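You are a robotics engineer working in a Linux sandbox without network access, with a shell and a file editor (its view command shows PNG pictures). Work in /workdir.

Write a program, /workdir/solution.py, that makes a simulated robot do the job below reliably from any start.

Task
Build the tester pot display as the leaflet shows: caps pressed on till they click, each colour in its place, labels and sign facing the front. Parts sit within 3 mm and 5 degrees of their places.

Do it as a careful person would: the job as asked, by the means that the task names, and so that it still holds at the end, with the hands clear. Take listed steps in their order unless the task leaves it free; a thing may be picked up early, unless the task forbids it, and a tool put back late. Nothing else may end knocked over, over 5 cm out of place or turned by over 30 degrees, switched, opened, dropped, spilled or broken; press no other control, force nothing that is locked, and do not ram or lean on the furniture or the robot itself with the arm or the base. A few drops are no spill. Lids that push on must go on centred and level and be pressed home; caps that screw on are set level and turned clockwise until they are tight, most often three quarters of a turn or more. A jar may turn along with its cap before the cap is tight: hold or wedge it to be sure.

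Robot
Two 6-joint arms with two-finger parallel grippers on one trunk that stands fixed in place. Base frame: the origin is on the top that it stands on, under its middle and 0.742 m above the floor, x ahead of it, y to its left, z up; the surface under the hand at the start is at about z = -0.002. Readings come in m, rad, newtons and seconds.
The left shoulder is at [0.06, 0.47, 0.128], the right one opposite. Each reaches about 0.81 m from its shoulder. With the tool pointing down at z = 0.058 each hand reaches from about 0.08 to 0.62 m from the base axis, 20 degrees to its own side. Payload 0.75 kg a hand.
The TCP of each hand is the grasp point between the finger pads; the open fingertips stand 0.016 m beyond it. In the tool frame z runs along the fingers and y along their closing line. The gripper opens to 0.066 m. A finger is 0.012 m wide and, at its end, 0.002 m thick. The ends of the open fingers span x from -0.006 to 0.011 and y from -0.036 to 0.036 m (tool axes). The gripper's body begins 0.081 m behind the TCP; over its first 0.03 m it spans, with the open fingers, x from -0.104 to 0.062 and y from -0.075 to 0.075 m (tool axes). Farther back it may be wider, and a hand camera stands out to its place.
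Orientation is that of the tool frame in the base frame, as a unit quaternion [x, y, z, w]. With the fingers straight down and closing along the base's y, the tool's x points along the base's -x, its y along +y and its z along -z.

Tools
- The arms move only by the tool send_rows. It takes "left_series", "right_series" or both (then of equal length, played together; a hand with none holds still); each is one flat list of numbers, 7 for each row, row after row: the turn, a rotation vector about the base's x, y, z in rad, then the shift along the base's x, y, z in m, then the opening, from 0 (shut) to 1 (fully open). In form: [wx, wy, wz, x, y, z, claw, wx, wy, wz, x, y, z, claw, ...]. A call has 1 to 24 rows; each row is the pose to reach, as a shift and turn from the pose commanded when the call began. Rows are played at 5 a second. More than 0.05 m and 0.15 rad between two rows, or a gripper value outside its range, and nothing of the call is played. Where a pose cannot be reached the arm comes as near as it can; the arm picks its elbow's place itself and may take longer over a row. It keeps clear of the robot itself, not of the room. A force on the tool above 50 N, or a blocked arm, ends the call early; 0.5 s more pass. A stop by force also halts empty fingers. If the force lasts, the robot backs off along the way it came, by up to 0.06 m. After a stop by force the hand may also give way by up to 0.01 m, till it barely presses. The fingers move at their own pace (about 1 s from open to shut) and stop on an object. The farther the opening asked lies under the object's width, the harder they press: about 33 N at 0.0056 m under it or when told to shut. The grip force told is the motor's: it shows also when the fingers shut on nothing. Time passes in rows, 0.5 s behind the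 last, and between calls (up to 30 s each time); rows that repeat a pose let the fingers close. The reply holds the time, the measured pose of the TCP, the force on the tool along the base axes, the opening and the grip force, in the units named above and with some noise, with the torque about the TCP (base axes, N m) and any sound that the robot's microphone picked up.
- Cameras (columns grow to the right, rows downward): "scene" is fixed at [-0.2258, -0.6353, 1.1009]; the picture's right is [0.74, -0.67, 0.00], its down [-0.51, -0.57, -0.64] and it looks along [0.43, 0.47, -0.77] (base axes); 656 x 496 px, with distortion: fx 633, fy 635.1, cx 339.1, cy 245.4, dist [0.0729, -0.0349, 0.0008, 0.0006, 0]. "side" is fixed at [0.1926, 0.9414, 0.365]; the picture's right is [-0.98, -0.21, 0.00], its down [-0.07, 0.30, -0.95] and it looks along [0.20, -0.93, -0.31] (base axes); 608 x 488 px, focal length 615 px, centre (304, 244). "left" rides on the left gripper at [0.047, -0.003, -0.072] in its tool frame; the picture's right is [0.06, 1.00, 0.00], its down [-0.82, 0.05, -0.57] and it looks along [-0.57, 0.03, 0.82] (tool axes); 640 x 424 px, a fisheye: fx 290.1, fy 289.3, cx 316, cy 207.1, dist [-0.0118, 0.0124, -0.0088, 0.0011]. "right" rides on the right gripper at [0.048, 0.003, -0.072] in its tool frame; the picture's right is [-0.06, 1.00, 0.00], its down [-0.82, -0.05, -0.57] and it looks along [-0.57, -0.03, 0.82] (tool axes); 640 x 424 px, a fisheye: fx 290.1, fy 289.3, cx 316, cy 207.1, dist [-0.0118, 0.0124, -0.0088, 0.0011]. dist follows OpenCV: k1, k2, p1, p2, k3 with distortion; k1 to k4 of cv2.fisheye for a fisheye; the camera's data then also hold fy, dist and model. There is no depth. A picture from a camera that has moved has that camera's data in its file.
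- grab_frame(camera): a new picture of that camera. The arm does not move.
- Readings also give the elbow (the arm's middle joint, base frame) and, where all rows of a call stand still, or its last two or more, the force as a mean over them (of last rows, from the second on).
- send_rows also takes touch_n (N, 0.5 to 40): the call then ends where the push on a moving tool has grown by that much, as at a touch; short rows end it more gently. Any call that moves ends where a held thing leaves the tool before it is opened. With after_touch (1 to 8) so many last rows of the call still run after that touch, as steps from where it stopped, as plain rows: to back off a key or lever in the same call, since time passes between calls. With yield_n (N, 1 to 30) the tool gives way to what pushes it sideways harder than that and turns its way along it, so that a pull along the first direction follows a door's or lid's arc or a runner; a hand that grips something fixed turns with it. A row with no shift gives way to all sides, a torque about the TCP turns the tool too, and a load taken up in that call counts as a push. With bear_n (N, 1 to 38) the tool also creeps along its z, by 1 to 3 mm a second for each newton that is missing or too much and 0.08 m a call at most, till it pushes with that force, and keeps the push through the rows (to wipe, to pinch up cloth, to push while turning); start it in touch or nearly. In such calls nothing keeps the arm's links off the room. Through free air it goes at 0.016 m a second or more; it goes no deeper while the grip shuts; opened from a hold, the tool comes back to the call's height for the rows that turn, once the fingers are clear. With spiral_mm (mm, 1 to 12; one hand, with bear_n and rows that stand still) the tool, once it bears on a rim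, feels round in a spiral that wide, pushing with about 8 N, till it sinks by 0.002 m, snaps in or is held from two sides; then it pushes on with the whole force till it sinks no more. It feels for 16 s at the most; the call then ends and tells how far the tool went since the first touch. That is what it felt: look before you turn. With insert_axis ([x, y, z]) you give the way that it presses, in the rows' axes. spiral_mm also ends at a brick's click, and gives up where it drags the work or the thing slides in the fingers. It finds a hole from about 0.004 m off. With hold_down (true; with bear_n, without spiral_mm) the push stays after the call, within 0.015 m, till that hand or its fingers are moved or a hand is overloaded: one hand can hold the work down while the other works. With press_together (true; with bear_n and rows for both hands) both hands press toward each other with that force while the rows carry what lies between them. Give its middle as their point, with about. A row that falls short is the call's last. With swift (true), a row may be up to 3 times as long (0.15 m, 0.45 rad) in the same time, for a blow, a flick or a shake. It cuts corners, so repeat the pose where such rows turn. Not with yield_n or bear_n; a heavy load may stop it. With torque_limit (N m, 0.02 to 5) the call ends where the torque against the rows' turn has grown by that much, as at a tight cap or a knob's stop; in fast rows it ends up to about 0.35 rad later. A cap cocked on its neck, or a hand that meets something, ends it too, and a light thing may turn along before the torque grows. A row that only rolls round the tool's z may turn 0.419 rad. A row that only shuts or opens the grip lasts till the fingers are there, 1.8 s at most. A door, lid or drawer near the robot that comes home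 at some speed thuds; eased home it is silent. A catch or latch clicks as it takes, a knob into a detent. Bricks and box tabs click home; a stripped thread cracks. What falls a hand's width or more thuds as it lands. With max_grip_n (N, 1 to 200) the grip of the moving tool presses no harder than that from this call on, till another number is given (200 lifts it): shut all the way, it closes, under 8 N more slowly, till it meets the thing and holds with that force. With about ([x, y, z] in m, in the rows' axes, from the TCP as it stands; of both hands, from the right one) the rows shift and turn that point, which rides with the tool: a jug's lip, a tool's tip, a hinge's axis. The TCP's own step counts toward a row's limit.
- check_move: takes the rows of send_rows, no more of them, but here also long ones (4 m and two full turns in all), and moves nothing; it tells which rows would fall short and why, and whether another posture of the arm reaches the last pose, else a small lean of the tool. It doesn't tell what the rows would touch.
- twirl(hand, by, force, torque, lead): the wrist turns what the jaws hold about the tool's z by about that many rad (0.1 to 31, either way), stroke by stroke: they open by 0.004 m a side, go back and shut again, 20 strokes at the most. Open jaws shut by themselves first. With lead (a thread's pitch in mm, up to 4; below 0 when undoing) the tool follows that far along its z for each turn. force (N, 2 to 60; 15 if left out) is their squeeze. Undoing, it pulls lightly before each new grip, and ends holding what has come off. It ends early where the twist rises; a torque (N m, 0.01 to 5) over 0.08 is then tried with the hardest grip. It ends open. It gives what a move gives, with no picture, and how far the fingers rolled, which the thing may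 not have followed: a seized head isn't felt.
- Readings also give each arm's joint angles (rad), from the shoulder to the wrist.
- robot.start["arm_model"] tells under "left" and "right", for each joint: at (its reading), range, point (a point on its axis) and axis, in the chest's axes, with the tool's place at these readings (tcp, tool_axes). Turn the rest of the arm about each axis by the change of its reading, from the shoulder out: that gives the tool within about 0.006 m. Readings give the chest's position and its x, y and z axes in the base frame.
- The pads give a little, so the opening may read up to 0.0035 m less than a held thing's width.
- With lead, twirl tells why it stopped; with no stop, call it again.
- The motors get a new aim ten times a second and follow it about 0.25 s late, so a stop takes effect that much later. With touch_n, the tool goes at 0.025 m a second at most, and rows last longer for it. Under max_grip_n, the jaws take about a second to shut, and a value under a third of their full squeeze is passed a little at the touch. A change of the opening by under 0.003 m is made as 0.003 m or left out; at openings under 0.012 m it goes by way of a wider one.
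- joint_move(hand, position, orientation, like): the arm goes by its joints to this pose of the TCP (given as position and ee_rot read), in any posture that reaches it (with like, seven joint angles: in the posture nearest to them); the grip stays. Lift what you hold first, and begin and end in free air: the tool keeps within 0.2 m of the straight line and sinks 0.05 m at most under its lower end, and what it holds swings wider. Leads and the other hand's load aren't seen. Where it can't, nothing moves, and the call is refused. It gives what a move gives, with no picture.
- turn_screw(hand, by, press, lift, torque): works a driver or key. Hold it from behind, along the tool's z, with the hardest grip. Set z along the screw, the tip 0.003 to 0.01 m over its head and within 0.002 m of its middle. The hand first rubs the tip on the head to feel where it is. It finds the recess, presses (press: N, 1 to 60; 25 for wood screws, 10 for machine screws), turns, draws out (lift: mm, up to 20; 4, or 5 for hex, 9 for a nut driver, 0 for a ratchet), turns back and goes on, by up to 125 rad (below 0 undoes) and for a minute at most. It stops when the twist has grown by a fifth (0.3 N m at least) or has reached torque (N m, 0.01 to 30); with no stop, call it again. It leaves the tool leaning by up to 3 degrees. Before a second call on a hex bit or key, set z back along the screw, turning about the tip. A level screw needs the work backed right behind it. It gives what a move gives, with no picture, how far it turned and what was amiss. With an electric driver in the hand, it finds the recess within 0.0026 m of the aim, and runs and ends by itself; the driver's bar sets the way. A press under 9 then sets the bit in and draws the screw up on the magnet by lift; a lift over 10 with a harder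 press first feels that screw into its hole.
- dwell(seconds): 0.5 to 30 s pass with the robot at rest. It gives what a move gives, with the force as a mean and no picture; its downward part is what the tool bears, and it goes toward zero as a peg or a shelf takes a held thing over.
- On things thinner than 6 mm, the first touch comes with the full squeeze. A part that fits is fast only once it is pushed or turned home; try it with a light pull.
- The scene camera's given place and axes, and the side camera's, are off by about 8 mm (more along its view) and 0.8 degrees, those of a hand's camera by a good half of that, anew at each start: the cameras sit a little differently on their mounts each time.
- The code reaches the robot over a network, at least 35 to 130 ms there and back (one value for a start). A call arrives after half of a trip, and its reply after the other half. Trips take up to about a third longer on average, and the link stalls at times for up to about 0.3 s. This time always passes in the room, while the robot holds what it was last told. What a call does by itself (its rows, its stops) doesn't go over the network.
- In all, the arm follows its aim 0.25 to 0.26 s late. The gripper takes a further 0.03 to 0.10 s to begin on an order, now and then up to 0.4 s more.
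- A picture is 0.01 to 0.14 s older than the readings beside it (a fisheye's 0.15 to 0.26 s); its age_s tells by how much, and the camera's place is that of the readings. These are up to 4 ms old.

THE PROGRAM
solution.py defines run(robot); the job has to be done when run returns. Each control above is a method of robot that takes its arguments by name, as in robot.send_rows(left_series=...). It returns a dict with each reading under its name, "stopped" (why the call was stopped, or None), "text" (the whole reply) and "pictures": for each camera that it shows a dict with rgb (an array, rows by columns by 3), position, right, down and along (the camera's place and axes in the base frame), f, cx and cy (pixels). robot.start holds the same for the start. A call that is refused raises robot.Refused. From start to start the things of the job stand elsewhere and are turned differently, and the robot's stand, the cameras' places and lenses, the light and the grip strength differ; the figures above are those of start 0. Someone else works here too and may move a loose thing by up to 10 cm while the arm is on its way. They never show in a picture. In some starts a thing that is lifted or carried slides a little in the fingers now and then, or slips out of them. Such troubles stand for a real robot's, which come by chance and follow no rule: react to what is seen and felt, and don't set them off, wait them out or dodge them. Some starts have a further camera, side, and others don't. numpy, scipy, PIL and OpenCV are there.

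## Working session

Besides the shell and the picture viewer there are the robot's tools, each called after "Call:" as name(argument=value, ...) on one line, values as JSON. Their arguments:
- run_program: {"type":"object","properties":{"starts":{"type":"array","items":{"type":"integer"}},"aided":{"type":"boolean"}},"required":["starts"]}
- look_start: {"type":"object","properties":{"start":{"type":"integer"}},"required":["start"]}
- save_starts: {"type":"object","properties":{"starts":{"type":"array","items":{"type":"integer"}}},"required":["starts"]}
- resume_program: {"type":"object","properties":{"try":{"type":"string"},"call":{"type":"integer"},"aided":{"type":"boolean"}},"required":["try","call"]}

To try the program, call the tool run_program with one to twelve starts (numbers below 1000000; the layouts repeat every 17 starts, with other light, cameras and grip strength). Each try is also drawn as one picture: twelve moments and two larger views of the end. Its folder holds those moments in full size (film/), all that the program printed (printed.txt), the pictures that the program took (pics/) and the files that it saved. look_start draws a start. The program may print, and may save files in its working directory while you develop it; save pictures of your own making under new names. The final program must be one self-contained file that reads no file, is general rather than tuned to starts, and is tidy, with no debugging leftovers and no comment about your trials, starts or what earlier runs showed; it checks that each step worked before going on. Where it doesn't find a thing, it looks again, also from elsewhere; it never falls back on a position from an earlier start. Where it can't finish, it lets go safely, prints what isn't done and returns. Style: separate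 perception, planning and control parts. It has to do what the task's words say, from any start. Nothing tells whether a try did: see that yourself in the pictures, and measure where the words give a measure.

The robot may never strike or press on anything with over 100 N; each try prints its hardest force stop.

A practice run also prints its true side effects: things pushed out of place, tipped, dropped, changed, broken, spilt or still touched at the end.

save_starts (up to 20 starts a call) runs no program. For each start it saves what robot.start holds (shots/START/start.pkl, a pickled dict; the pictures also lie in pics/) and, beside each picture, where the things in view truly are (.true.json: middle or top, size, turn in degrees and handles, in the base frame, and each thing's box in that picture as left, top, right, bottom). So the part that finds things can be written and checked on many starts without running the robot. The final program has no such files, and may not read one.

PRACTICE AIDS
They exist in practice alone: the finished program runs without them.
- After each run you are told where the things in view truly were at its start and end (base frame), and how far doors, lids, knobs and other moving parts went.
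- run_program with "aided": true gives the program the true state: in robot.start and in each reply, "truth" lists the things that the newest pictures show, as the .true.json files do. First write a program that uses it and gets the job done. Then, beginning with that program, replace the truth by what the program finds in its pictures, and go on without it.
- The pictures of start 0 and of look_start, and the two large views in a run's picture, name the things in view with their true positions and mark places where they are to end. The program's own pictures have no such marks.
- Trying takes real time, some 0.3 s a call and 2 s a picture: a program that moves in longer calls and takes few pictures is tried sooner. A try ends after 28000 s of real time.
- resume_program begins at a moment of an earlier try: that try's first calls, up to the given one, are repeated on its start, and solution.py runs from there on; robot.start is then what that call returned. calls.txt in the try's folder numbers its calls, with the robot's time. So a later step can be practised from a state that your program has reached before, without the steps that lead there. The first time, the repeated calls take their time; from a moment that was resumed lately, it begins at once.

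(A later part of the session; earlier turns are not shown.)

```bash
cd /workdir && cat src/45_scene.py
```

```text
# ======================================================================================
# Perception: what is where
# ======================================================================================

@dataclass(eq=False)
class Thing:
    kind: Kind
    pose: np.ndarray
    name: str
    faced: bool = False
    held: bool = False
    origin: np.ndarray = None
    seat: np.ndarray = None
    checked: bool = True

    @property
    def shape(self):
        return LABELLED_POT if self.faced else self.kind.shape

    @property
    def solids(self):
        return self.kind.shape.solids.at(self.pose)

    @property
    def middle(self):
        return carry(self.pose, self.kind.middle)

    @property
    def upright(self):
        return lean(self.pose) < 6 * DEG


class Missing(Setback):
    """A thing is not where it was last seen."""

    def __init__(self, thing):
        super().__init__(f"the {thing.name} is not where it was")
        self.thing = thing


def unspun(kind, pose, before):
    """A round thing's outline does not show a turn about its axis, so that stays as it was."""
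    return pose @ turn(2, -heading(invert(before) @ pose)) if kind.period == 0 else pose


def end_for_end(kind, pose):
    return pose @ shift(z=kind.body_height) @ turn(1, np.pi)


def rolled_level(kind, pose):
    """Roll a round thing that lies on its side until its y axis is level, for the fingers close along that."""
    return pose @ turn(2, np.arctan2(pose[2, 1], pose[2, 0])) if kind.period == 0 and abs(pose[2, 2]) < 0.9 else pose


ROUND = np.arange(120) * 3 * DEG


def creaminess(pot, views, others, heights, painted):
    """For each angle round a pot, from -1 to 1: whether it has the label's colour at some heights, against another."""
    out = np.c_[np.sin(ROUND), -np.cos(ROUND), 0 * ROUND]
    label, weight = np.zeros(len(ROUND)), np.zeros(len(ROUND))
    tint = unit(np.add(CREAM, 0.1)) - unit(np.add(PAINTS[pot.name], 0.1))
    for view in views:
        plain = carry(pot.pose, 21 * MM * out + painted * MM * UP)
        facing = (unit(view.eye - plain) * (out @ pot.pose[:3, :3].T)).sum(1)
        trust = np.clip(facing - 0.25, 0, 0.4) * view.shows(plain, others) / np.linalg.norm(view.eye - pot.middle)
        paint = unit(view.colours(plain) + 0.1)
        for height in heights:
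            ring = carry(pot.pose, POT_RADIUS * out + height * MM * UP)
            share = (unit(view.colours(ring) + 0.1) - paint) @ tint / (tint @ tint)
            seen = trust * view.shows(ring, others)
            label, weight = label + seen * np.clip(4 * share - 1.8, -1, 1), weight + seen
    return label / (weight + 0.5 * len(heights))


def read_label(pot, views, others):
    """The turn about its axis that takes a pot's front to the middle of its label, if that shows clearly."""
    window = np.where(np.abs(wrap(ROUND[:, None] - ROUND)) < LABEL_ANGLE, 1, -1)
    scores = window @ creaminess(pot, views, others, (13, 19, 27, 32), 44)
    best = scores.argmax()
    rival = scores[np.abs(wrap(ROUND - ROUND[best])) > 14 * DEG].max()
    DBG.append((pot.name, scores[best], scores[best] - rival))  #dev
    return ROUND[best] if scores[best] - rival > 3 else None


class Scene:
    """The things on the table, as far as the pictures have shown them."""

    STOCK = {POT: 9, SHELVES["long shelf"]: 1, SHELVES["short shelf"]: 1, ARCH: 1, SIGN: 1, POSTS["long post"]: 2,
             CAP: 2, POSTS["short post"]: 2}
    RAISED = {ARCH: 8 * MM, SIGN: 5 * MM, POSTS["long post"]: 5 * MM}
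    STANDS = {ARCH: box([-0.105, -0.025, -8 * MM], [0.105, 0.025, 0]),
              SIGN: box([-0.087, -0.02, -5 * MM], [0.087, 0.02, 0]) + box([-0.087, -0.01, 0], [0.087, 0.01, 13 * MM])}
    STANDING, LEANING = freedom(10, 10, 1.5, 0.5, 0.5, 10), freedom(10, 10, 1, 3, 3, 10)
    SETTLED, LYING = freedom(10, 10, 0.4, 0.3, 0.3, 10), freedom(10, 10, 8, 12, 12, 10)
    ALOFT, IN_PLACE = freedom(5, 5, 4, 1, 1, 2), freedom(1, 1, 1, 0.5, 0.5, 4)
    CELL = 20 * MM

    def __init__(self):
        self.table = 0.0
        self.base = None
        self.things, self.lost = [], []
        self.fixtures = robot_solids(self.table)
        self.clutter = Solids()
        self.bare_spots = np.zeros((0, 2))

    def of(self, kind):
        return [thing for thing in self.things if thing.kind is kind]

    def solids(self, *without):
        return sum((thing.solids for thing in self.things if not thing.held and thing not in without), self.fixtures)

    # ---- the first look round

    def set_base(self, pose):
        self.table, self.base = pose[2, 3], Thing(BASE, pose, "base", seat=np.eye(4))
        self.things.append(self.base)

    def take_stock(self, views):
        """Find the things as they are laid out, and note the parts that were not seen."""
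        self.fence_in(self.find(LEAFLET, 1, views))
        self.find(CUP, 3, views)
        for kind, count in self.STOCK.items():
            if kind is POSTS["long post"]:
                self.find_rack(views)
            for thing in self.find(kind, count, views):
                self.note_stand(thing)
        self.name_pots(views)
        self.lost = [Thing(POT, None, name) for name in PAINTS if all(pot.name != name for pot in self.of(POT))]
        self.lost += [Thing(kind, None, kind.name) for kind, count in self.STOCK.items() if kind is not POT
                      for _ in range(count - len(self.of(kind)))]

    def note_stand(self, thing):
        if thing.kind in self.STANDS and thing.upright and 2.5 * MM < thing.pose[2, 3] - self.table < 12 * MM:
            self.fixtures += self.STANDS[thing.kind].at(thing.pose)

    def fence_in(self, leaflets):
        """The wall behind the leaflet, and the leaflets of the next work places, which stand in line with it."""
        for leaflet in leaflets:
            ground = shift(*leaflet.pose[:3, 3]) @ turn(2, heading(leaflet.pose))
            self.fixtures += box([-1.5, 0.185, -0.02], [1.5, 0.5, 1]).at(ground)
            for side in (-1, 1):
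                self.fixtures += LEAFLET.shape.solids.at(leaflet.pose @ shift(0.74 * side))

    def candidates(self, kind, views, area, others, tries, any_way=False):
        """Scores and fits, the best first, of things that stand as they are laid out, or else rest any way."""
        rests = [shift(z=self.RAISED.get(kind, 0)) @ kind.rests[0]]
        if any_way:
            shelves = [thing.seat[2, 3] + 7 * MM for thing in self.seated if thing.kind in SHELVES.values()]
            rests = kind.sprawls([0, 11 * MM, 24 * MM, *shelves])
        poses, scores = search(kind, shift(z=self.table) @ rests, views, area, others)
        return best_fits(kind, poses, scores, views, others, self.LYING if any_way else self.STANDING, tries)

    def find(self, kind, count, views):
        """Add things of a kind until the scene has that many of them."""
        found, wanted = [], count - len(self.of(kind))
        for score, fit in self.candidates(kind, views, WORKSPACE, self.solids(), wanted + 7) if wanted else []:
            if score > kind.sure and len(found) < wanted and not overlaps(kind, fit.pose, self.solids()):
                found.append(Thing(kind, fit.pose, kind.name))
                self.things.append(found[-1])
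        return found

    def find_rack(self, views):
        """The rack lies round the foot of a long post; the posts then stand in its holes."""
        post, others = POSTS["long post"], self.solids()
        feet = [fit.pose[:2, 3] for _, fit in self.candidates(post, views, WORKSPACE, others, 5)]
        ways = np.concatenate([turn(2, np.arange(120) * 3 * DEG) @ shift(x) for x in RACK_HOLES[2:]])
        poses = np.array([shift(*foot, self.table) @ ways for foot in feet]).reshape(-1, 4, 4)
        fits = best_fits(RACK, poses, edge_scores(RACK.shape, poses, views, 2.5), views, others, self.STANDING, 3)
        if fits and fits[0][0] > RACK.sure:
            self.things.append(Thing(RACK, fits[0][1].pose, RACK.name))
            poses = fits[0][1].pose @ shift(RACK_HOLES, 0, self.RAISED[post])
            fits = best_fits(post, poses, np.ones(len(poses)), views, self.solids(), self.STANDING, len(poses))
            self.things += [Thing(post, fit.pose, post.name) for score, fit in fits[:2] if score > 0.85 * post.sure]

    def name_pots(self, views):
        pots = self.of(POT)
        lids = np.array([carry(pot.pose, [0, 0, 48 * MM]) for pot in pots]).reshape(-1, 3)
        agreement = colour_agreement(lids, views, list(PAINTS.values()))
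        for row, column in zip(*linear_sum_assignment(-np.log(agreement + 1e-3))):
            pots[row].name = list(PAINTS)[column]
            self.face(pots[row], views_of(POT, pots[row].pose, views, most=12))

    def map_table(self, views):
        """Note where the table is bare, and where things that are no part of the job lie on it."""
        spots, size = WORKSPACE.spots(self.CELL / 2)
        points = np.c_[spots, np.full(len(spots), self.table)]
        agreement = colour_agreement(points, views, [np.mean([view.table for view in views], 0)]).reshape(size)
        unexplained = self.solids().distance(points + 10 * MM * UP).reshape(size) > 22 * MM
        covered = cv2.morphologyEx(np.uint8((agreement < 0.22) & unexplained), cv2.MORPH_OPEN, np.ones((2, 2)))
        spots, half = spots.reshape(*size, 2), self.CELL / 4
        for row, column in zip(*np.nonzero(np.diff(covered[::2], axis=1, prepend=0) == 1)):
            first, length = spots[2 * row, column], np.argmin(np.r_[covered[2 * row, column:], 0])
            self.clutter += box([*(first - [2 * half, half]), self.table],
                                [*(first + [2 * half, (2 * length - 1) * half]), self.table + 30 * MM])
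        self.bare_spots = spots[::2, ::2][cv2.erode(np.float32(agreement), np.ones((5, 5)))[::2, ::2] > 0.45]

    # ---- keeping track

    def lose(self, thing):
        thing.held, thing.faced, thing.seat = False, False, None
        if thing in self.things:
            self.things.remove(thing)
            self.lost.append(thing)

    def regain(self, thing, pose):
        thing.pose = pose
        self.lost.remove(thing)
        self.things.append(thing)

    def has_room(self, kind, pose, others):
        """Whether a thing could rest there: not afloat, and not sunk into anything but a socket."""
        skin = carry(pose, kind.skin)
        above_table, apart = skin[:, 2].min() - self.table, others.distance(skin).min()
        if above_table < -6 * MM or above_table > 32 * MM and apart > 6 * MM:
            return False
        return (lean(pose) < 15 * DEG or apart > -8 * MM) and not overlaps(kind, pose, others)

    def traces(self, thing, views, area):
        """Scores and poses, the best first, of what might be a lost thing: in an area, or near its last pose."""
        kind, others = thing.kind, self.solids(thing)
        if kind is POT:
            kind = replace(POT, colours=[PAINTS[thing.name]], probes=lattice([0], [0], (6, 47)))
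        fits = [each for any_way in (False, True) for each in self.candidates(kind, views, area, others, 6, any_way)]
        fits += [] if thing.pose is None else [refit(kind, thing.pose, views, others, self.LYING)]
        fits += [refit(kind, end_for_end(kind, fit.pose), views, others, self.LYING)
                 for _, fit in fits if fit.support > 0.4]
        found = [(score - 0.02 * (lean(fit.pose) > 6 * DEG), rolled_level(kind, fit.pose)) for score, fit in fits
                 if self.has_room(kind, fit.pose, others)]
        TRACE("  traces", thing.name, *["%.2f %s %.0f" % (s, _fmt(p[:3, 3] / MM), lean(p) / DEG) for s, p in sorted(found, key=lambda e: -e[0])[:3]])  #dev
        return sorted(found, key=lambda each: -each[0])

    def tell_ends(self, thing, views):
        """Both ends look much alike, but a pot's label lies nearer to its bottom and a shelf's top has recesses."""
        kind, others, wrong_way = thing.kind, self.solids(thing), False
        if kind is POT:
            low, high = (creaminess(thing, views, others, [height], 52 - height).clip(0).sum() for height in (12, 40))
            wrong_way = high > 2 * low + 3
            TRACE("  ends", thing.name, "%.1f %.1f" % (low, high))  #dev
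        elif kind in SHELVES.values() and thing.pose[2, 2] < 0:
            plain, recessed = (refit(kind, pose, views, others, self.LYING)[0]
                               for pose in (thing.pose, end_for_end(kind, thing.pose)))
            wrong_way = recessed > 0.84 * plain
            TRACE("  ends", thing.name, "%.2f %.2f" % (plain, recessed))  #dev
        if wrong_way:
            thing.pose = end_for_end(kind, thing.pose)

    def face(self, pot, views):
        """Turn a pot's frame to its label, if the pictures show where that is."""
        others = self.solids(pot)
        angle = read_label(pot, views, others)
        if angle is not None:
            fit = fit_pose(LABELLED_POT, pot.pose @ turn(2, angle), views, self.IN_PLACE, others, (4, 2))
            pot.pose, pot.faced = fit.pose, True
        return angle is not None

    def resight(self, thing, views, span=12 * MM):
        """Fit a resting thing anew near its known pose; gives the fit, and how surely it shows the thing."""
        kind, others, frame = thing.kind, self.solids(thing), level_frame(thing.kind, thing.pose)
        if thing.held:
            frame[:3, :3] = views[0].tool[:3, :3]
        swing = 0 if kind.period == 0 and thing.upright else 6 * DEG
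        x, y, yaw = grid((span, 2 * MM), (span, 2 * MM), (swing, 1.5 * DEG))
        trials = frame @ shift(x, y) @ turn(2, yaw) @ invert(frame) @ thing.pose
        pose = trials[np.argmax(edge_scores(kind.shape, trials, views, 3) - 0.003 * np.hypot(x, y) / MM)]
        leeway = self.SETTLED if thing.upright else self.LEANING
        fit = fit_pose(kind.shape, pose, views, self.ALOFT if thing.held else leeway, others, frame=level_frame(kind, pose))
        fit.pose = unspun(kind, fit.pose, thing.pose)
        return fit, credit(kind, fit, views, others)

    # ---- the display

    @property
    def seated(self):
        return [thing for thing in self.things if thing.seat is not None]

    def fit_display(self, pose, views, near=(0, 0, 0), load=Solids()):
        """Fit the base, with the parts that stand firm on it, above all near one of its points."""
        shape, others = Shape(), self.solids(*self.seated) + load
        for thing in self.seated:
            if thing.kind is POT:
                others += POT.shape.solids.at(pose @ thing.seat)
            else:
                shape.add_shape(thing.kind.shape, thing.seat)
        return fit_pose(shape, pose, views, freedom(1.5, 1.5, 1, 0.3, 0.3, 0.7), others, (12, 6, 3, 2),
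                        frame=pose @ shift(*near))

    def sight_display(self, views, near, load=Solids()):
        """The base's pose as these pictures show it."""
        fit = self.fit_display(self.base.pose, views, near, load)
        TRACE("  display", "%.2f %.0f" % (fit.support, fit.amount), to_twist(invert(self.base.pose @ shift(*near)) @ fit.pose @ shift(*near)) / UNITS, fit.spread(near) / MM)  #dev
        if fit.refuted:
            raise Missing(self.base)
        if fit.spread()[:2].max() < 0.5 * MM:
            self.move_display(fit.pose)
        return fit.pose

    def move_display(self, pose):
        level = shift(*pose[:2, 3], self.table) @ turn(2, heading(pose))
        for thing in self.seated:
            thing.pose = level @ thing.seat

    def sight_seat(self, step, views, load):
        """Where a step's seat is. The posts have some play, so a part that they carry is fitted by itself."""
        if step.support == "table":
            return self.base.pose @ step.seat
        base = self.sight_display(views, step.seat[:3, 3], load)
        support = next(thing for thing in self.seated if thing.name == step.support)
        if support is self.base:
            return base @ step.seat
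        fit = fit_pose(support.kind.shape, base @ support.seat, views, freedom(1, 1, 0.5, 0.2, 0.2, 0.4),
                       self.solids(support) + load, frame=base @ step.seat)
        TRACE("  support", "%.2f %.0f" % (fit.support, fit.amount), to_twist(invert(base @ step.seat) @ fit.pose @ invert(support.seat) @ step.seat) / UNITS)  #dev
        return fit.pose @ invert(support.seat) @ step.seat

    def find_display(self, views):
        """Find the base anew, after it was moved."""
        area, others = Area(*self.base.pose[:2, 3], 0.13), self.solids(*self.seated)
        poses = [self.base.pose] + [fit.pose for _, fit in self.candidates(BASE, views, area, others, 6)]
        fit = max((self.fit_display(pose, views) for pose in poses), key=lambda each: each.support)
        TRACE("  base", "%.2f %.0f" % (fit.support, fit.amount), to_twist(invert(self.base.pose) @ fit.pose) / UNITS)  #dev
        if fit.refuted:
            raise Missing(self.base)
        self.move_display(fit.pose)

    def sight_seated(self, things, views):
        """For seated things: the pose at which each is seen, and how far that is off its seat (infinite if unseen)."""
        base, sightings = self.sight_display(views, np.mean([thing.seat[:3, 3] for thing in things], 0)), []
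        for thing in things:
            kind, seat = thing.kind, base @ thing.seat
            fit = fit_pose(kind.shape, seat, views, freedom(1, 1, 1, 1.5, 1.5, 1), self.solids(thing), reaches=(12, 6, 3, 2))
            pose = unspun(kind, fit.pose, seat)
            miss = np.linalg.norm(carry(pose, kind.skin) - carry(seat, kind.skin), axis=1).max()
            TRACE("  misfit", thing.name, "%.2f %.0f" % (fit.support, fit.amount), to_twist(invert(seat) @ pose) / UNITS, "%.1f" % (miss / MM))  #dev
            sightings.append((pose, np.inf if fit.refuted else miss))
        return sightings

    def label_turn(self, pot, views):
        """How far a seated pot's label is turned from the front, and how unsure that is (infinitely, if unseen)."""
        others = self.solids(pot)
        pose = unspun(POT, fit_pose(POT.shape, pot.pose, views, self.IN_PLACE, others).pose, pot.pose)
        angle = read_label(replace(pot, pose=pose), views, others)
        if angle is None:
            TRACE("  label", pot.name, DBG[-1], None)  #dev
            return 0.0, np.inf
        fit = fit_pose(LABELLED_POT, pose @ turn(2, angle), views, self.IN_PLACE, others, (4, 2))
        TRACE("  label", pot.name, DBG[-1], "%.0f" % (wrap(angle) / DEG), "%.1f" % (heading(invert(self.base.pose) @ fit.pose) / DEG), "sd %.2f" % (np.sqrt(fit.covariance[5, 5]) / DEG))  #dev
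        return heading(invert(self.base.pose) @ fit.pose), np.sqrt(fit.covariance[5, 5])

    # ---- in the fingers

    def sight_held(self, thing, hold, view, front=None):
        """The pose of a thing in the fingers: near its hold (the tool's pose in its frame), unless it has slid."""
        shape, pose, pads = thing.kind.shape, view.tool @ invert(hold), view.tool @ shift(*PADS)
        x, z, swing = grid((12 * MM, 2 * MM), (12 * MM, 2 * MM), (16 * DEG, 2 * DEG))
        trials = pads @ shift(x, 0, z) @ turn(1, swing) @ invert(pads) @ pose
        starts = pose, trials[edge_scores(shape, trials, [front or view], 3, samples=80).argmax()]
        if thing.kind is SIGN:
            return self.sight_held_sign(starts, pads, view, front)
        leeways = freedom(1.5, 0.3, 1, 0.5, 2, 0.7), freedom(5, 0.3, 5, 0.5, 8, 1)
        kept, moved = (fit_pose(shape, start, [view], leeway, expected=pose, frame=pads, wobble=Eye.STEADY / 2)
                       for start, leeway in zip(starts, leeways))
        TRACE("  held", "%.2f %.2f %.0f" % (kept.support, moved.support, kept.amount), *(to_twist(invert(pads) @ fit.pose @ invert(pose) @ pads) / UNITS for fit in (kept, moved)), "SLID" * int(moved.support > kept.support + 0.03))  #dev
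        return unspun(thing.kind, (moved if moved.support > kept.support + 0.03 else kept).pose, pose)

    def sight_held_sign(self, starts, pads, view, front):
        """Seen edge on, the sign shows only where its plane is; a slide within that plane shows from the front."""
        pose, pitch = starts[0], SWATCHES[1] - SWATCHES[0]
        if front:
            fits = [fit_pose(SIGN.shape, start @ shift(along), [front], freedom(5, 0.01, 5, 0.01, 8, 0.01), self.solids(),
                             expected=pose, frame=pads) for along in (0, -pitch, pitch) for start in starts]
            TRACE("  front", *("%.2f" % credit(SIGN, f, [front], self.solids()) for f in fits), "%.0f" % fits[0].amount, to_twist(invert(pose) @ max(fits, key=lambda fit: credit(SIGN, fit, [front], self.solids())).pose) / UNITS)  #dev
            pose = max(fits, key=lambda fit: credit(SIGN, fit, [front], self.solids())).pose
        fit = fit_pose(SIGN.shape, pose, [view], freedom(0.01, 0.2, 0.01, 0.2, 0.01, 0.3), reaches=(3, 2), frame=pads,
                       wobble=Eye.STEADY / 2)
        TRACE("  held", "%.2f %.0f" % (fit.support, fit.amount), to_twist(invert(pads) @ fit.pose @ invert(pose) @ pads) / UNITS)  #dev
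        return fit.pose
```

```bash
cd /workdir && cat src/48_leaflet.py src/50_grips.py src/55_planner.py
```

```text
# ======================================================================================
# The leaflet's steps
# ======================================================================================

SIGN_SLANT = 4 * DEG


@dataclass(eq=False)
class Step:
    """A part's seat on the base, the part that carries it, and how far it goes in."""
    name: str
    kind: Kind
    seat: np.ndarray
    support: str
    depth: float
    rest: np.ndarray = field(default_factory=lambda: np.eye(4))

    @property
    def feet(self):
        """The points of the part that first meet its seat."""
        half = {SHELVES["long shelf"]: SHORT_SOCKET[0], SIGN: SIGN_SIZE[0] / 2}.get(self.kind, LONG_SOCKET[0])
        return np.zeros((1, 3)) if self.kind.period == 0 else np.array([[-half, 0, 0], [half, 0, 0]])

    def way_in(self, seat, level, shoulder):
        """The part's pose at a height above its seat. The sign goes in corner first, then along to the slot's end."""
        if self.support != "arch":
            return seat @ shift(z=level)
        levels, toward_arm = np.array([0, 5.3, 10, 13]) * MM, np.copysign(1, carry(invert(seat), shoulder)[0])
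        return (seat @ shift(toward_arm * np.interp(level, levels, [0, 2, 2, -3.5]) * MM, 0, level)
                @ turn(1, toward_arm * np.interp(level, levels, [0, 1, 1, 1]) * SIGN_SLANT))

    @property
    def play(self):
        """How far to the side to feel for the seat, where the part does not go in."""
        return {SIGN: 0.8 * MM, POT: 3 * MM}.get(self.kind, 1.8 * MM)

    @property
    def drop(self):
        """How high over its seat the part may be let go, as it is then guided the rest of the way."""
        return 8 * MM if self.kind is SIGN else np.clip(self.depth - 12 * MM, 3 * MM, 8 * MM)

    @property
    def pushes(self):
        """How often to push on where the part stalls; the sign has no chamfer that would lead it in."""
        return 2 if self.kind is SIGN else 3


def leaflet_steps():
    def pots(names, y, z, support):
        return [Step(name, POT, shift(x, y, z - RECESS_DEPTH), support, RECESS_DEPTH)
                for name, x in zip(names, row_of(len(names)))]

    def pair(kind, socket, z, support, depth):
        return [Step(kind.name, kind, shift(side * socket[0], socket[1], z), support, depth) for side in (-1, 1)]

    def single(kind, y, z, support, depth):
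        return [Step(kind.name, kind, shift(0, y, z), support, depth)]

    names, foot = list(PAINTS), BASE_SIZE[2] - SOCKET_DEPTH
    low, high = (foot + shoulder + SHELF_THICKNESS for shoulder, _ in POST_SIZES.values())
    short_peg, long_peg = (height - shoulder for shoulder, height in POST_SIZES.values())
    return (pots(names[:4], FRONT_ROW, BASE_SIZE[2], "base")
            + pair(POSTS["short post"], SHORT_SOCKET, foot, "base", SOCKET_DEPTH)
            + single(SHELVES["long shelf"], SHORT_SOCKET[1], low - SHELF_THICKNESS, "base", short_peg)
            + pair(CAP, SHORT_SOCKET, low, "long shelf", short_peg - SHELF_THICKNESS)
            + pots(names[4:7], SHORT_SOCKET[1], low, "long shelf")
            + pair(POSTS["long post"], LONG_SOCKET, foot, "base", SOCKET_DEPTH)
            + single(SHELVES["short shelf"], LONG_SOCKET[1], high - SHELF_THICKNESS, "base", long_peg)
            + pots(names[7:], LONG_SOCKET[1], high, "short shelf")
            + single(ARCH, LONG_SOCKET[1], high, "short shelf", long_peg - SHELF_THICKNESS)
            + single(SIGN, LONG_SOCKET[1], high + ARCH_HEIGHT - SLOT_DEPTH, "arch",
                     SLOT_DEPTH + SIGN_SLANT * SIGN_SIZE[0] / 2))


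# ======================================================================================
# Planning: the hand's room and the ways to hold each kind of thing
# ======================================================================================

def finger_points(gap):
    """Points on the edges of both fingers, in the tool frame."""
    depth = np.array([16.4, 10, 3, -5, -14, -24, -35])
    back = 14 - depth
    inner, outer = np.maximum(0.1 * back + 0.2, 0), np.maximum(2.7 + 0.44 * back, 2)
    near, far = 8.9 + 0.2 * back, -2.2 - 0.36 * back
    points = np.vstack([np.c_[x, y, depth] for x in (near, far) for y in (inner, outer)]
                       + [np.c_[(near + far) / 2, outer, depth]]) * MM + [0, gap / 2, 0]
    return np.r_[points, points * [1, -1, 1]]


def hand_balls(gap):
    """Centres and radii of balls that cover the rest of the hand, in the tool frame."""
    half = gap / 2 / MM
    pairs = [(14, half + 19, -52, 17), (-12, half + 19, -50, 15), (-20, half + 22, -70, 17), (8, half + 26, -74, 16),
             (-12, 58, -98, 19), (12, 58, -98, 19), (0, 24, -101, 21), (-92, 11, -103, 19), (-66, 11, -103, 20),
             (-84, 8, -130, 21), (0, 28, -135, 28), (48, 6, -86, 16)]
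    balls = np.array([(x, side * y, z, radius) for x, y, z, radius in pairs for side in (-1, 1)]
                     + [(0, 0, -101, 21), (-36, 0, -112, 26), (28, 0, -108, 22), (0, 0, -170, 34)]) * MM
    return balls[:, :3], balls[:, 3]


class Grips:
    """The holds on a kind that keep the hand's body off it. Each row has those that its symmetry makes alike."""

    def __init__(self, kind, width, alike, options):
        self.kind, self.width = kind, width
        self.open_gap, self.narrow_gap = (min(width + room, FULL_GAP) for room in (18 * MM, 10 * MM))
        self.symmetries = turn(2, np.arange(alike) * 2 * np.pi / alike)
        poses, costs = (np.array(column) for column in zip(*options))
        centres, radii = hand_balls(width)
        clear = kind.shape.solids.clearances(carry(poses, centres), radii) > 3 * MM
        self.holds, self.costs = self.symmetries @ poses[clear, None], costs[clear]

    def settled(self, hold):
        """A hold as it is once the thing is lifted: the thin sign lies flat between the pads."""
        if self.kind is not SIGN:
            return hold
        pads = hold @ shift(*PADS) * [[1, 0, 1, 1], [0, 1, 0, 0], [1, 0, 1, 1], [0, 0, 0, 1]]
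        across, along = unit(pads[..., :3, 1]), unit(pads[..., :3, 2])
        pads[..., :3, :3] = np.stack([np.cross(across, along), across, along], -1)
        return pads @ shift(*-PADS)


def holds(spots, tilts, ways=(0,), slants=(0,)):
    """Tool poses in a thing's frame, each with a cost, for spots (x, z, cost) in millimetres and angles in degrees."""
    spots = [(side * x, z, cost) for x, z, cost in spots for side in ((-1, 1) if x else (1,))]
    return [(shift(x * MM, 0, z * MM) @ turn(2, way * DEG) @ turn(1, -tilt * DEG) @ turn(0, slant * DEG)
             @ DOWNWARD @ shift(*-PADS), cost + min((tilt / 70) ** 2, 2) + 0.6 * abs(slant))
            for (x, z, cost), tilt, way, slant in itertools.product(spots, tilts, ways, slants)]


def both_ways(*values):
    return sorted({sign * value for value in values for sign in (-1, 1)})


ABOVE, ASIDE, BELOW = both_ways(0, 10, 20, 30, 42, 55), both_ways(70, 90, 110) + [-125, 145], [-160, 160, 180]
GRIPS = {grips.kind: grips for grips in (
    Grips(POT, 42 * MM, 1, holds([(0, 45, 0)], ABOVE + ASIDE, range(0, 360, 12))
          + holds([(0, 10, 1)], ASIDE + BELOW, range(0, 360, 45))),
    Grips(CAP, 2 * CAP_RADIUS, 30, holds([(0, 12.5, 0)], ABOVE) + holds([(0, 9, 0)], ASIDE)),
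    Grips(ARCH, ARCH_WIDTH, 2, holds([(0, 74, 0), (25, 74, 0.8), (50, 74, 2.5)], ABOVE + both_ways(70))
          + holds([(73, 15, 5), (73, 42, 5)], both_ways(70, 90, 110), [90])),
    Grips(SIGN, SIGN_SIZE[1], 1, holds([(0, 57, 0), (30, 57, 0.5), (60, 57, 1.5)], ABOVE + both_ways(70, 90),
                                       (0, 180), both_ways(0, 4, 8))),
    *(Grips(kind, SHELF_WIDTH, 2, holds([(0, 11, 0), (20, 11, 1.2), (40, 11, 4)], ABOVE)
            + holds([(20, 1, 0), (40, 1, 1)], BELOW)) for kind in SHELVES.values()),
    *(Grips(POSTS[name], 2 * POST_RADIUS, 30, holds([(0, top / MM - 8, 0), (0, top / MM - 18, 0.2)], ABOVE + ASIDE)
            + holds([(0, 8, 0.3), (0, 0.45 * top / MM, 0.3)], ASIDE))
      for name, (top, _) in POST_SIZES.items()))}


# ======================================================================================
# Planning: grasps, staging places, viewpoints and paths
# ======================================================================================

@dataclass
class Transfer:
    """Pick a thing with one arm and take it to its goal, to a staging place, or to the other hand."""
    side: str
    hold: np.ndarray
    cost: float
    stage: np.ndarray = None
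    other_hold: np.ndarray = None


class Planner:
    BACK_OFF, RISE = 50 * MM, 35 * MM

    def __init__(self, scene, arms):
        self.scene, self.arms = scene, arms
        self.random = np.random.default_rng(0)

    def obstacles(self, side, *without, right_now=False):
        """What an arm has to keep off. By the time it moves, the other arm is at home, unless that holds something."""
        other = self.arms[OTHER_SIDE[side]]
        solids = self.scene.solids(*without) + self.scene.clutter
        if other.held and other.held not in without:
            solids += other.held.solids
        return solids + arm_solids(other.linkage, other.joints if other.held or right_now else other.home)

    # ---- how good a posture is

    def strain(self, side, tools):
        """Joint angles for tool poses, and a cost that grows toward the arm's limits."""
        linkage = self.arms[side].linkage
        joints = linkage.solve(tools)
        room = np.minimum(joints - linkage.LOWEST, linkage.HIGHEST - joints)
        cost = (np.maximum(1 - room / [0.3, 0.3, 0.45, 0.3, 0.3, 0.3], 0) ** 2).sum(-1) + (joints[..., 3] / 2.2) ** 2
        return joints, np.where(linkage.allows(joints), cost, np.inf)

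    def clearance(self, side, joints, gap, obstacles, load=None):
        """Least distance of the arm, with any load's points, from the obstacles, the table and the robot itself."""
        linkage = self.arms[side].linkage
        upper, fore, tools = linkage.frames(joints)
        centres, radii = hand_balls(gap)
        fingers, hand = carry(tools, finger_points(gap)), carry(tools, centres)
        forearm = carry(fore, np.linspace(0, linkage.FOREARM, 8)[:, None] * UP)
        upper_arm = carry(upper, np.linspace(0.05, 0.3, 6)[:, None] * UP)
        bodies = [(fingers, 0.0), (hand, radii), (forearm, 33 * MM)]
        bodies += [] if load is None else [(carry(tools, load), 0.0)]
        room = [obstacles.clearances(*body) for body in bodies]
        room += [(points[..., 2] - radius).min(1) - self.scene.table + (4 * MM if points is fingers else 0)
                 for points, radius in bodies]
        wide = centres[:, 0] < -0.05
        for link, body, radius in ((forearm[:, :6], hand[:, wide], 36 * MM), (upper_arm, hand, 55 * MM)):
            room.append(np.linalg.norm(link[:, None] - body[:, :, None], axis=-1).min((1, 2)) - radius)
        rail_ends = carry(tools, lattice([0], (-58, 58), [-60]))
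        room.append(np.linalg.norm(rail_ends - linkage.shoulder + 28 * MM * UP, axis=-1).min(1) - 146 * MM)
        room.append(np.linalg.norm(rail_ends[..., :2], axis=-1).min(1) - 95 * MM)
        return np.min(room, 0)

    def hold_costs(self, side, thing, tools, gap, least=2.5 * MM):
        """Cost of each tool pose for taking or leaving a thing: with the way in, and the way up."""
        shape, tools = tools.shape[:-2], tools.reshape(-1, 4, 4)
        obstacles = self.obstacles(side, thing)
        ways = [tools, tools @ shift(z=-self.BACK_OFF / 2), shift(z=self.RISE) @ tools, tools @ shift(z=-self.BACK_OFF)]
        postures = [self.strain(side, way) for way in ways]
        costs = np.max([cost for _, cost in postures], 0) + (np.arccos(-tools[:, 2, 2].clip(-1, 1)) / (75 * DEG)) ** 2
        room = np.full(len(tools), np.inf)
        for joints, _ in postures:
            live = np.flatnonzero(np.isfinite(costs) & (room > least))
            room[live] = np.minimum(room[live], self.clearance(side, joints[live], gap, obstacles))
        costs += 2 * np.maximum(1 - room / (12 * MM), 0) ** 2
        return np.where(room > least, costs, np.inf).reshape(shape)

    # ---- getting a thing from where it is to where it belongs

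    def seat_costs(self, side, thing, tools, least=2.5 * MM):
        """Cost of each tool pose for leaving a thing. Over the display, the hand's camera should see the base."""
        base, eye = self.scene.base.pose, self.arms[side].eye
        marks = carry(invert(shift(z=self.RISE) @ tools.reshape(-1, 4, 4) @ eye.mount), carry(base, BASE.probes))
        seen = (sample(eye.disc, eye.lens.project(marks)) > 0).mean(-1).reshape(tools.shape[:-2])
        over_base = np.linalg.norm(tools[..., :2, 3] - base[:2, 3], axis=-1) < BASE.reach
        blindness = 5 * over_base * np.maximum(1 - 2 * seen, 0) ** 2
        stretch = 3 * np.isinf(self.strain(side, shift(z=50 * MM) @ tools)[1])
        return self.hold_costs(side, thing, tools, GRIPS[thing.kind].narrow_gap, least) + blindness + stretch

    def opening(self, side, thing, hold):
        """How far to open the fingers for a pick: less where the room is tight."""
        grips = GRIPS[thing.kind]
        roomy = np.isfinite(self.hold_costs(side, thing, thing.pose @ hold, grips.open_gap))
        return grips.open_gap if roomy else grips.narrow_gap

    def transfer(self, thing, goal, shunned=()):
        """The best next pick for a thing; `shunned` lists (side, tool pose) of picks that have failed."""
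        grips, starts, ends = GRIPS[thing.kind], {}, {}
        start = shift(z=0 if thing.upright else 2 * MM) @ thing.pose
        for side in self.arms:
            wide, narrow = (self.hold_costs(side, thing, start @ grips.holds, gap)
                            for gap in (grips.open_gap, grips.narrow_gap))
            starts[side] = np.minimum(wide, narrow + 2) + grips.costs[:, None]
            for tool in (tool for failed_side, tool in shunned if failed_side == side):
                starts[side] += 3.0 * (np.abs(thing.pose @ grips.holds - tool).max((-1, -2)) < 0.3)
            ends[side] = self.seat_costs(side, thing, goal @ grips.settled(grips.holds)).min(1)
        blind = np.inf if thing.kind is POT and not thing.faced else 0
        plans = [self.choose(side, grips, starts[side] + ends[side][:, None] + blind) for side in self.arms]
        ends = {side: costs + grips.costs for side, costs in ends.items()}
        if min(plan.cost for plan in plans) > 4 and thing.kind not in (SIGN, ARCH):
            plans += self.stagings(thing, starts, ends)
        if min(plan.cost for plan in plans) > {SIGN: 4, ARCH: 4, CAP: np.inf}.get(thing.kind, 9):
            plans += self.hand_overs(thing, starts, ends)
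        if min(plan.cost for plan in plans) == np.inf and len(grips.symmetries) > 2 and not thing.upright:
            plans += self.stagings(thing, starts, ends, lying=True)
        plan = min(plans, key=lambda each: each.cost)
        if not np.isfinite(plan.cost):
            raise Setback(f"no way was found to take the {thing.name} to its place")
        return replace(plan, hold=invert(thing.pose) @ start @ plan.hold)

    @staticmethod
    def choose(side, grips, costs):
        return Transfer(side, grips.holds.reshape(-1, 4, 4)[costs.argmin()], costs.min())

    @staticmethod
    def best_rows(costs, count=24):
        return np.argsort(costs)[:min(count, np.isfinite(costs).sum())]

    def free_places(self, thing, lying=False, count=10):
        """Poses on the bare table, with room round them, as near as may be to both arms."""
        kind, spots = thing.kind, self.scene.bare_spots
        points = np.c_[spots, np.full(len(spots), self.scene.table + 12 * MM)]
        obstacles = self.scene.solids(thing) + self.scene.clutter
        room = obstacles.distance(points)
        far = np.array([np.linalg.norm(spots - arm.linkage.shoulder[:2], axis=1) for arm in self.arms.values()])
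        unwanted = np.maximum(far.max(0), 0.52) + np.maximum(0.3 - far.min(0), 0) - 2 * np.minimum(room, 0.07)
        unwanted[(room < 35 * MM) | (spots[:, 0] < 70 * MM)] = np.inf
        yaws = np.arange(0, 360 / (1 if lying else len(GRIPS[kind].symmetries)), 15 if kind.period else 24) * DEG
        places = []
        while len(places) < count and np.isfinite(unwanted.min(initial=np.inf)):
            spot = spots[unwanted.argmin()]
            unwanted[np.linalg.norm(spots - spot, axis=1) < 45 * MM] = np.inf
            poses = shift(*spot, self.scene.table) @ turn(2, yaws) @ kind.rests[lying]
            poses = poses[obstacles.clearances(carry(poses, kind.skin), 0.0) > 12 * MM]
            places += [poses] if len(poses) else []
        return np.concatenate(places) if places else np.zeros((0, 4, 4))

    def stagings(self, thing, starts, ends, lying=False):
        """Picks that set a thing on the table, where another grip or the other arm takes it on."""
        grips, places = GRIPS[thing.kind], self.free_places(thing, lying, 4 if lying else 10)
        first, second = {}, np.full(len(places), 12.0 if not thing.upright else np.inf)
        for side in self.arms:
            rows = self.best_rows(starts[side].min(1))
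            leaving = self.hold_costs(side, thing, places[:, None, None] @ grips.holds[rows], grips.narrow_gap)
            first[side] = rows, leaving.min(2) + starts[side].min(1)[rows]
            rows = self.best_rows(ends[side])
            taking = self.hold_costs(side, thing, places[:, None, None] @ grips.holds[rows], grips.open_gap)
            second = np.minimum(second, (taking.min(2) + ends[side][rows]).min(1, initial=np.inf))
        plans = []
        for side, (rows, costs) in first.items():
            costs = costs + second[:, None]
            if costs.size:
                place, row = np.unravel_index(costs.argmin(), costs.shape)
                hold = grips.holds[rows[row], starts[side][rows[row]].argmin()]
                plans.append(Transfer(side, hold, 2.5 + 0.7 * costs.min(), places[place]))
        return plans

    def place_aside(self, side):
        """A place for the thing that an arm holds: on the table, or else where it was taken from."""
        arm, thing = self.arms[side], self.arms[side].held
        grips, places = GRIPS[thing.kind], np.r_[[thing.origin], self.free_places(thing)]
        costs = self.hold_costs(side, thing, places[:, None] @ grips.symmetries @ arm.hold, grips.narrow_gap, least=0)
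        costs[0] += -20 if thing.kind is SIGN else 20
        if not np.isfinite(costs.min()):
            raise Setback(f"there is no place to put the {thing.name} aside")
        return places[costs.min(1).argmin()]

    def meeting_places(self, thing):
        """Poses in the air between the arms; for a thing that has to be turned over, also on its side."""
        pitches = (0,) if thing.upright else both_ways(0, 45, 90)
        x, y, z, yaw, pitch = combinations((0.2, 0.3), (-0.15, 0, 0.15), (0.2, 0.26), range(0, 360, 30), pitches)
        places = shift(x, y, z) @ turn(2, yaw * DEG) @ turn(1, pitch * DEG)
        places = places[self.scene.solids(thing).clearances(carry(places, thing.kind.skin), 0.0) > 25 * MM]
        return self.random.permutation(places)[:200]

    @staticmethod
    def hand_distances(first, second, gap):
        """How far apart two hands are, for each pair out of two lists of holds."""
        centres, radii = hand_balls(gap)
        points = np.r_[centres, finger_points(gap)]
        radii = np.r_[radii + 5 * MM, np.full(len(points) - len(radii), 2 * MM)]
        return np.array([[(cdist(one, other) - radii - radii[:, None]).min() for other in carry(second, points)]
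                         for one in carry(first, points)])

    def hand_overs(self, thing, starts, ends):
        """Picks that bring a thing to where the other hand can take it in the air."""
        grips, places, plans = GRIPS[thing.kind], self.meeting_places(thing), []
        options = grips.holds.reshape(-1, 4, 4)
        for giver, taker in itertools.permutations(self.arms):
            start, end = starts[giver].ravel(), np.repeat(ends[taker], len(grips.symmetries))
            given, taken = self.best_rows(start, 60), self.best_rows(end + self.random.random(len(end)), 60)
            if not len(given) or not len(taken) or not len(places):
                continue
            apart = self.hand_distances(options[given], options[taken], grips.width)
            giving, taking = (self.hold_costs(side, thing, places[:, None] @ options[rows], grips.open_gap) + costs[rows]
                              for side, rows, costs in ((giver, given, start), (taker, taken, end)))
            costs = giving[:, :, None] + taking[:, None] + np.where(apart > 6 * MM, 20 * MM / np.abs(apart), np.inf)
            place, first, second = np.unravel_index(costs.argmin(), costs.shape)
            plans.append(Transfer(giver, options[given[first]], 3 + 0.7 * costs.min(), places[place],
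                                  options[taken[second]]))
        return plans

    def placing(self, side, thing, hold, goal):
        """Of the poses that look like the goal, the one that this hold reaches best."""
        goals = goal @ GRIPS[thing.kind].symmetries
        costs = self.seat_costs(side, thing, goals @ hold, least=-MM)
        swing = np.abs(self.arms[side].linkage.solve(goals @ hold) - self.arms[side].joints).max(1)
        if not np.isfinite(costs.min()):
            raise Setback(f"the {thing.name} cannot be set down from this hold")
        return goals[(costs + 0.1 * swing).argmin()]

    def pressing(self, cap):
        """The arm, the tool's pose on a cap and the point of the shut fingertips with which to press it."""
        way, tilt = combinations(range(0, 360, 15), both_ways(0, 10, 20, 30, 42)) * DEG
        tips = np.c_[3.6 - 3.9 * np.sign(-tilt), 0 * tilt, np.full(len(tilt), 16.4)] * MM
        holds = shift(z=CAP_HEIGHT) @ turn(2, way) @ turn(1, -tilt) @ DOWNWARD @ shift(*-tips.T)
        costs = {side: self.hold_costs(side, cap, cap.pose @ holds, 0.0) + (tilt / (30 * DEG)) ** 2 + 0.3 * arm.parked
                 + 0.1 * np.abs(arm.linkage.solve(cap.pose @ holds) - arm.joints).max(1) for side, arm in self.arms.items()}
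        side = min(costs, key=lambda each: costs[each].min())
        if not np.isfinite(costs[side].min()):
            raise Setback("the cap cannot be reached for pressing")
        return side, holds[costs[side].argmin()], tips[costs[side].argmin()]

    # ---- looking

    def viewpoint(self, points, distance, normals=None, earlier=(), without=()):
        """An arm and a posture from which its camera sees most of some points, from a new direction."""
        target, options = points.mean(0), []
        way, tilt, reach = combinations(range(0, 360, 15), (0, 18, 36, 52), (1, 1.3, 1.7))
        busy = sum((arm_solids(arm.linkage, arm.joints) for arm in self.arms.values() if arm.held), Solids())
        hiding = self.scene.solids(*without) + busy
        unseen = box([0, -1, -1], [1, 1, max((thing.kind.height for thing in self.scene.lost), default=-0.1)])
        for side in [side for side, arm in self.arms.items() if not arm.held]:
            arm = self.arms[side]
            sight = arm.eye.mount[:3, 3] + distance * reach[:, None] * [-np.sin(17 * DEG), 0, np.cos(17 * DEG)]
            tools = shift(*target) @ turn(2, way * DEG) @ turn(1, -tilt * DEG) @ DOWNWARD @ shift(*-sight.T)
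            joints, costs = self.strain(side, tools)
            costs += 1.5 * (reach - 1) + ((tilt - 22) / 45) ** 2 + 0.15 * np.abs(joints - arm.joints).max(1)
            costs += 0.6 * arm.parked
            cameras = tools @ arm.eye.mount
            eyes, pixels = cameras[:, :3, 3], arm.eye.lens.project(carry(invert(cameras), points))
            framed = sample(arm.eye.clear_of_fingers(FULL_GAP), pixels) / 255
            for view in earlier:
                costs += 3 * np.maximum(unit(eyes - target) @ unit(view.eye - target) - 0.6, 0) / 0.4
            live, obstacles = self.best_rows(costs, 120), self.obstacles(side) + unseen + busy.at(shift(z=-45 * MM))
            for index in live[self.clearance(side, joints[live], FULL_GAP, obstacles) > 18 * MM]:
                seen = ~hiding.hide(eyes[index], points) * framed[index]
                if normals is not None:
                    seen *= np.clip(2 * (unit(eyes[index] - points) * normals).sum(1) - 0.2, 0, 1)
                options.append((costs[index] + 5 * (1 - seen.mean()), side, joints[index]))
        if not options:
            raise Setback("no camera can be brought near that place")
        return min(options, key=lambda option: option[0])[1:]

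    # ---- moving

    def raised(self, side, joints, height):
        linkage = self.arms[side].linkage
        lifted = linkage.solve(shift(z=height) @ linkage.tool(joints))
        return lifted if linkage.allows(lifted) else joints + np.array([0, -2.5, 1, 0, 0.5, 0]) * height

    def path(self, side, goal, gap):
        """Postures to go through, in straight lines of the joints, from where an arm is to a goal."""
        arm, obstacles = self.arms[side], self.obstacles(side, right_now=True)
        load = carry(invert(arm.hold), arm.held.kind.skin) if arm.held else None
        start, heights = arm.joints, (0, 0.04, 0.09, 0.15, 0.22)
        ends = self.clearance(side, np.array([start, goal]), gap, obstacles, load)
        routes = [[self.raised(side, end, height) for end, height in ((start, first), (goal, second)) if height]
                  for first, second in itertools.product(heights, heights)]
        for count in range(150):
            first, second = (self.raised(side, end, self.random.choice(heights)) for end in (start, goal))
            middle = first + self.random.random(6) * (second - first) + self.random.normal([0, -0.3, 0, 0, 0, 0], 0.35)
            routes.append([first, middle, second])
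        routes = [np.array([start, *vias, goal]) for vias in routes if all(arm.linkage.allows(via) for via in vias)]
        weights = np.array([1, 1, 1, 0.5, 0.5, 0.4])
        routes.sort(key=lambda each: (np.abs(np.diff(each, axis=0) * weights).max(1) + 0.3).sum())
        for berth, route in itertools.product((22 * MM, 9 * MM), routes):
            joints = np.vstack([np.linspace(a, b, int(np.abs((b - a) * weights).max() / 0.025) + 2)
                                for a, b in zip(route, route[1:])])
            steps = np.abs(np.diff(joints, axis=0) * weights).max(1) * 0.4
            run = np.r_[0, np.cumsum(steps)]
            margin = (np.minimum(ends[0] + 0.12 * run, ends[1] + 0.12 * (run[-1] - run)) - 2 * MM).clip(None, berth)
            if all((self.clearance(side, joints[part], gap, obstacles, load) >= margin[part]).all()
                   for part in (slice(0, None, 5), slice(None))):
                return [via for before, via in zip(route, route[1:]) if np.abs(via - before).max() > 1e-3]
        raise Setback(f"no clear way was found for the {side} arm")
```

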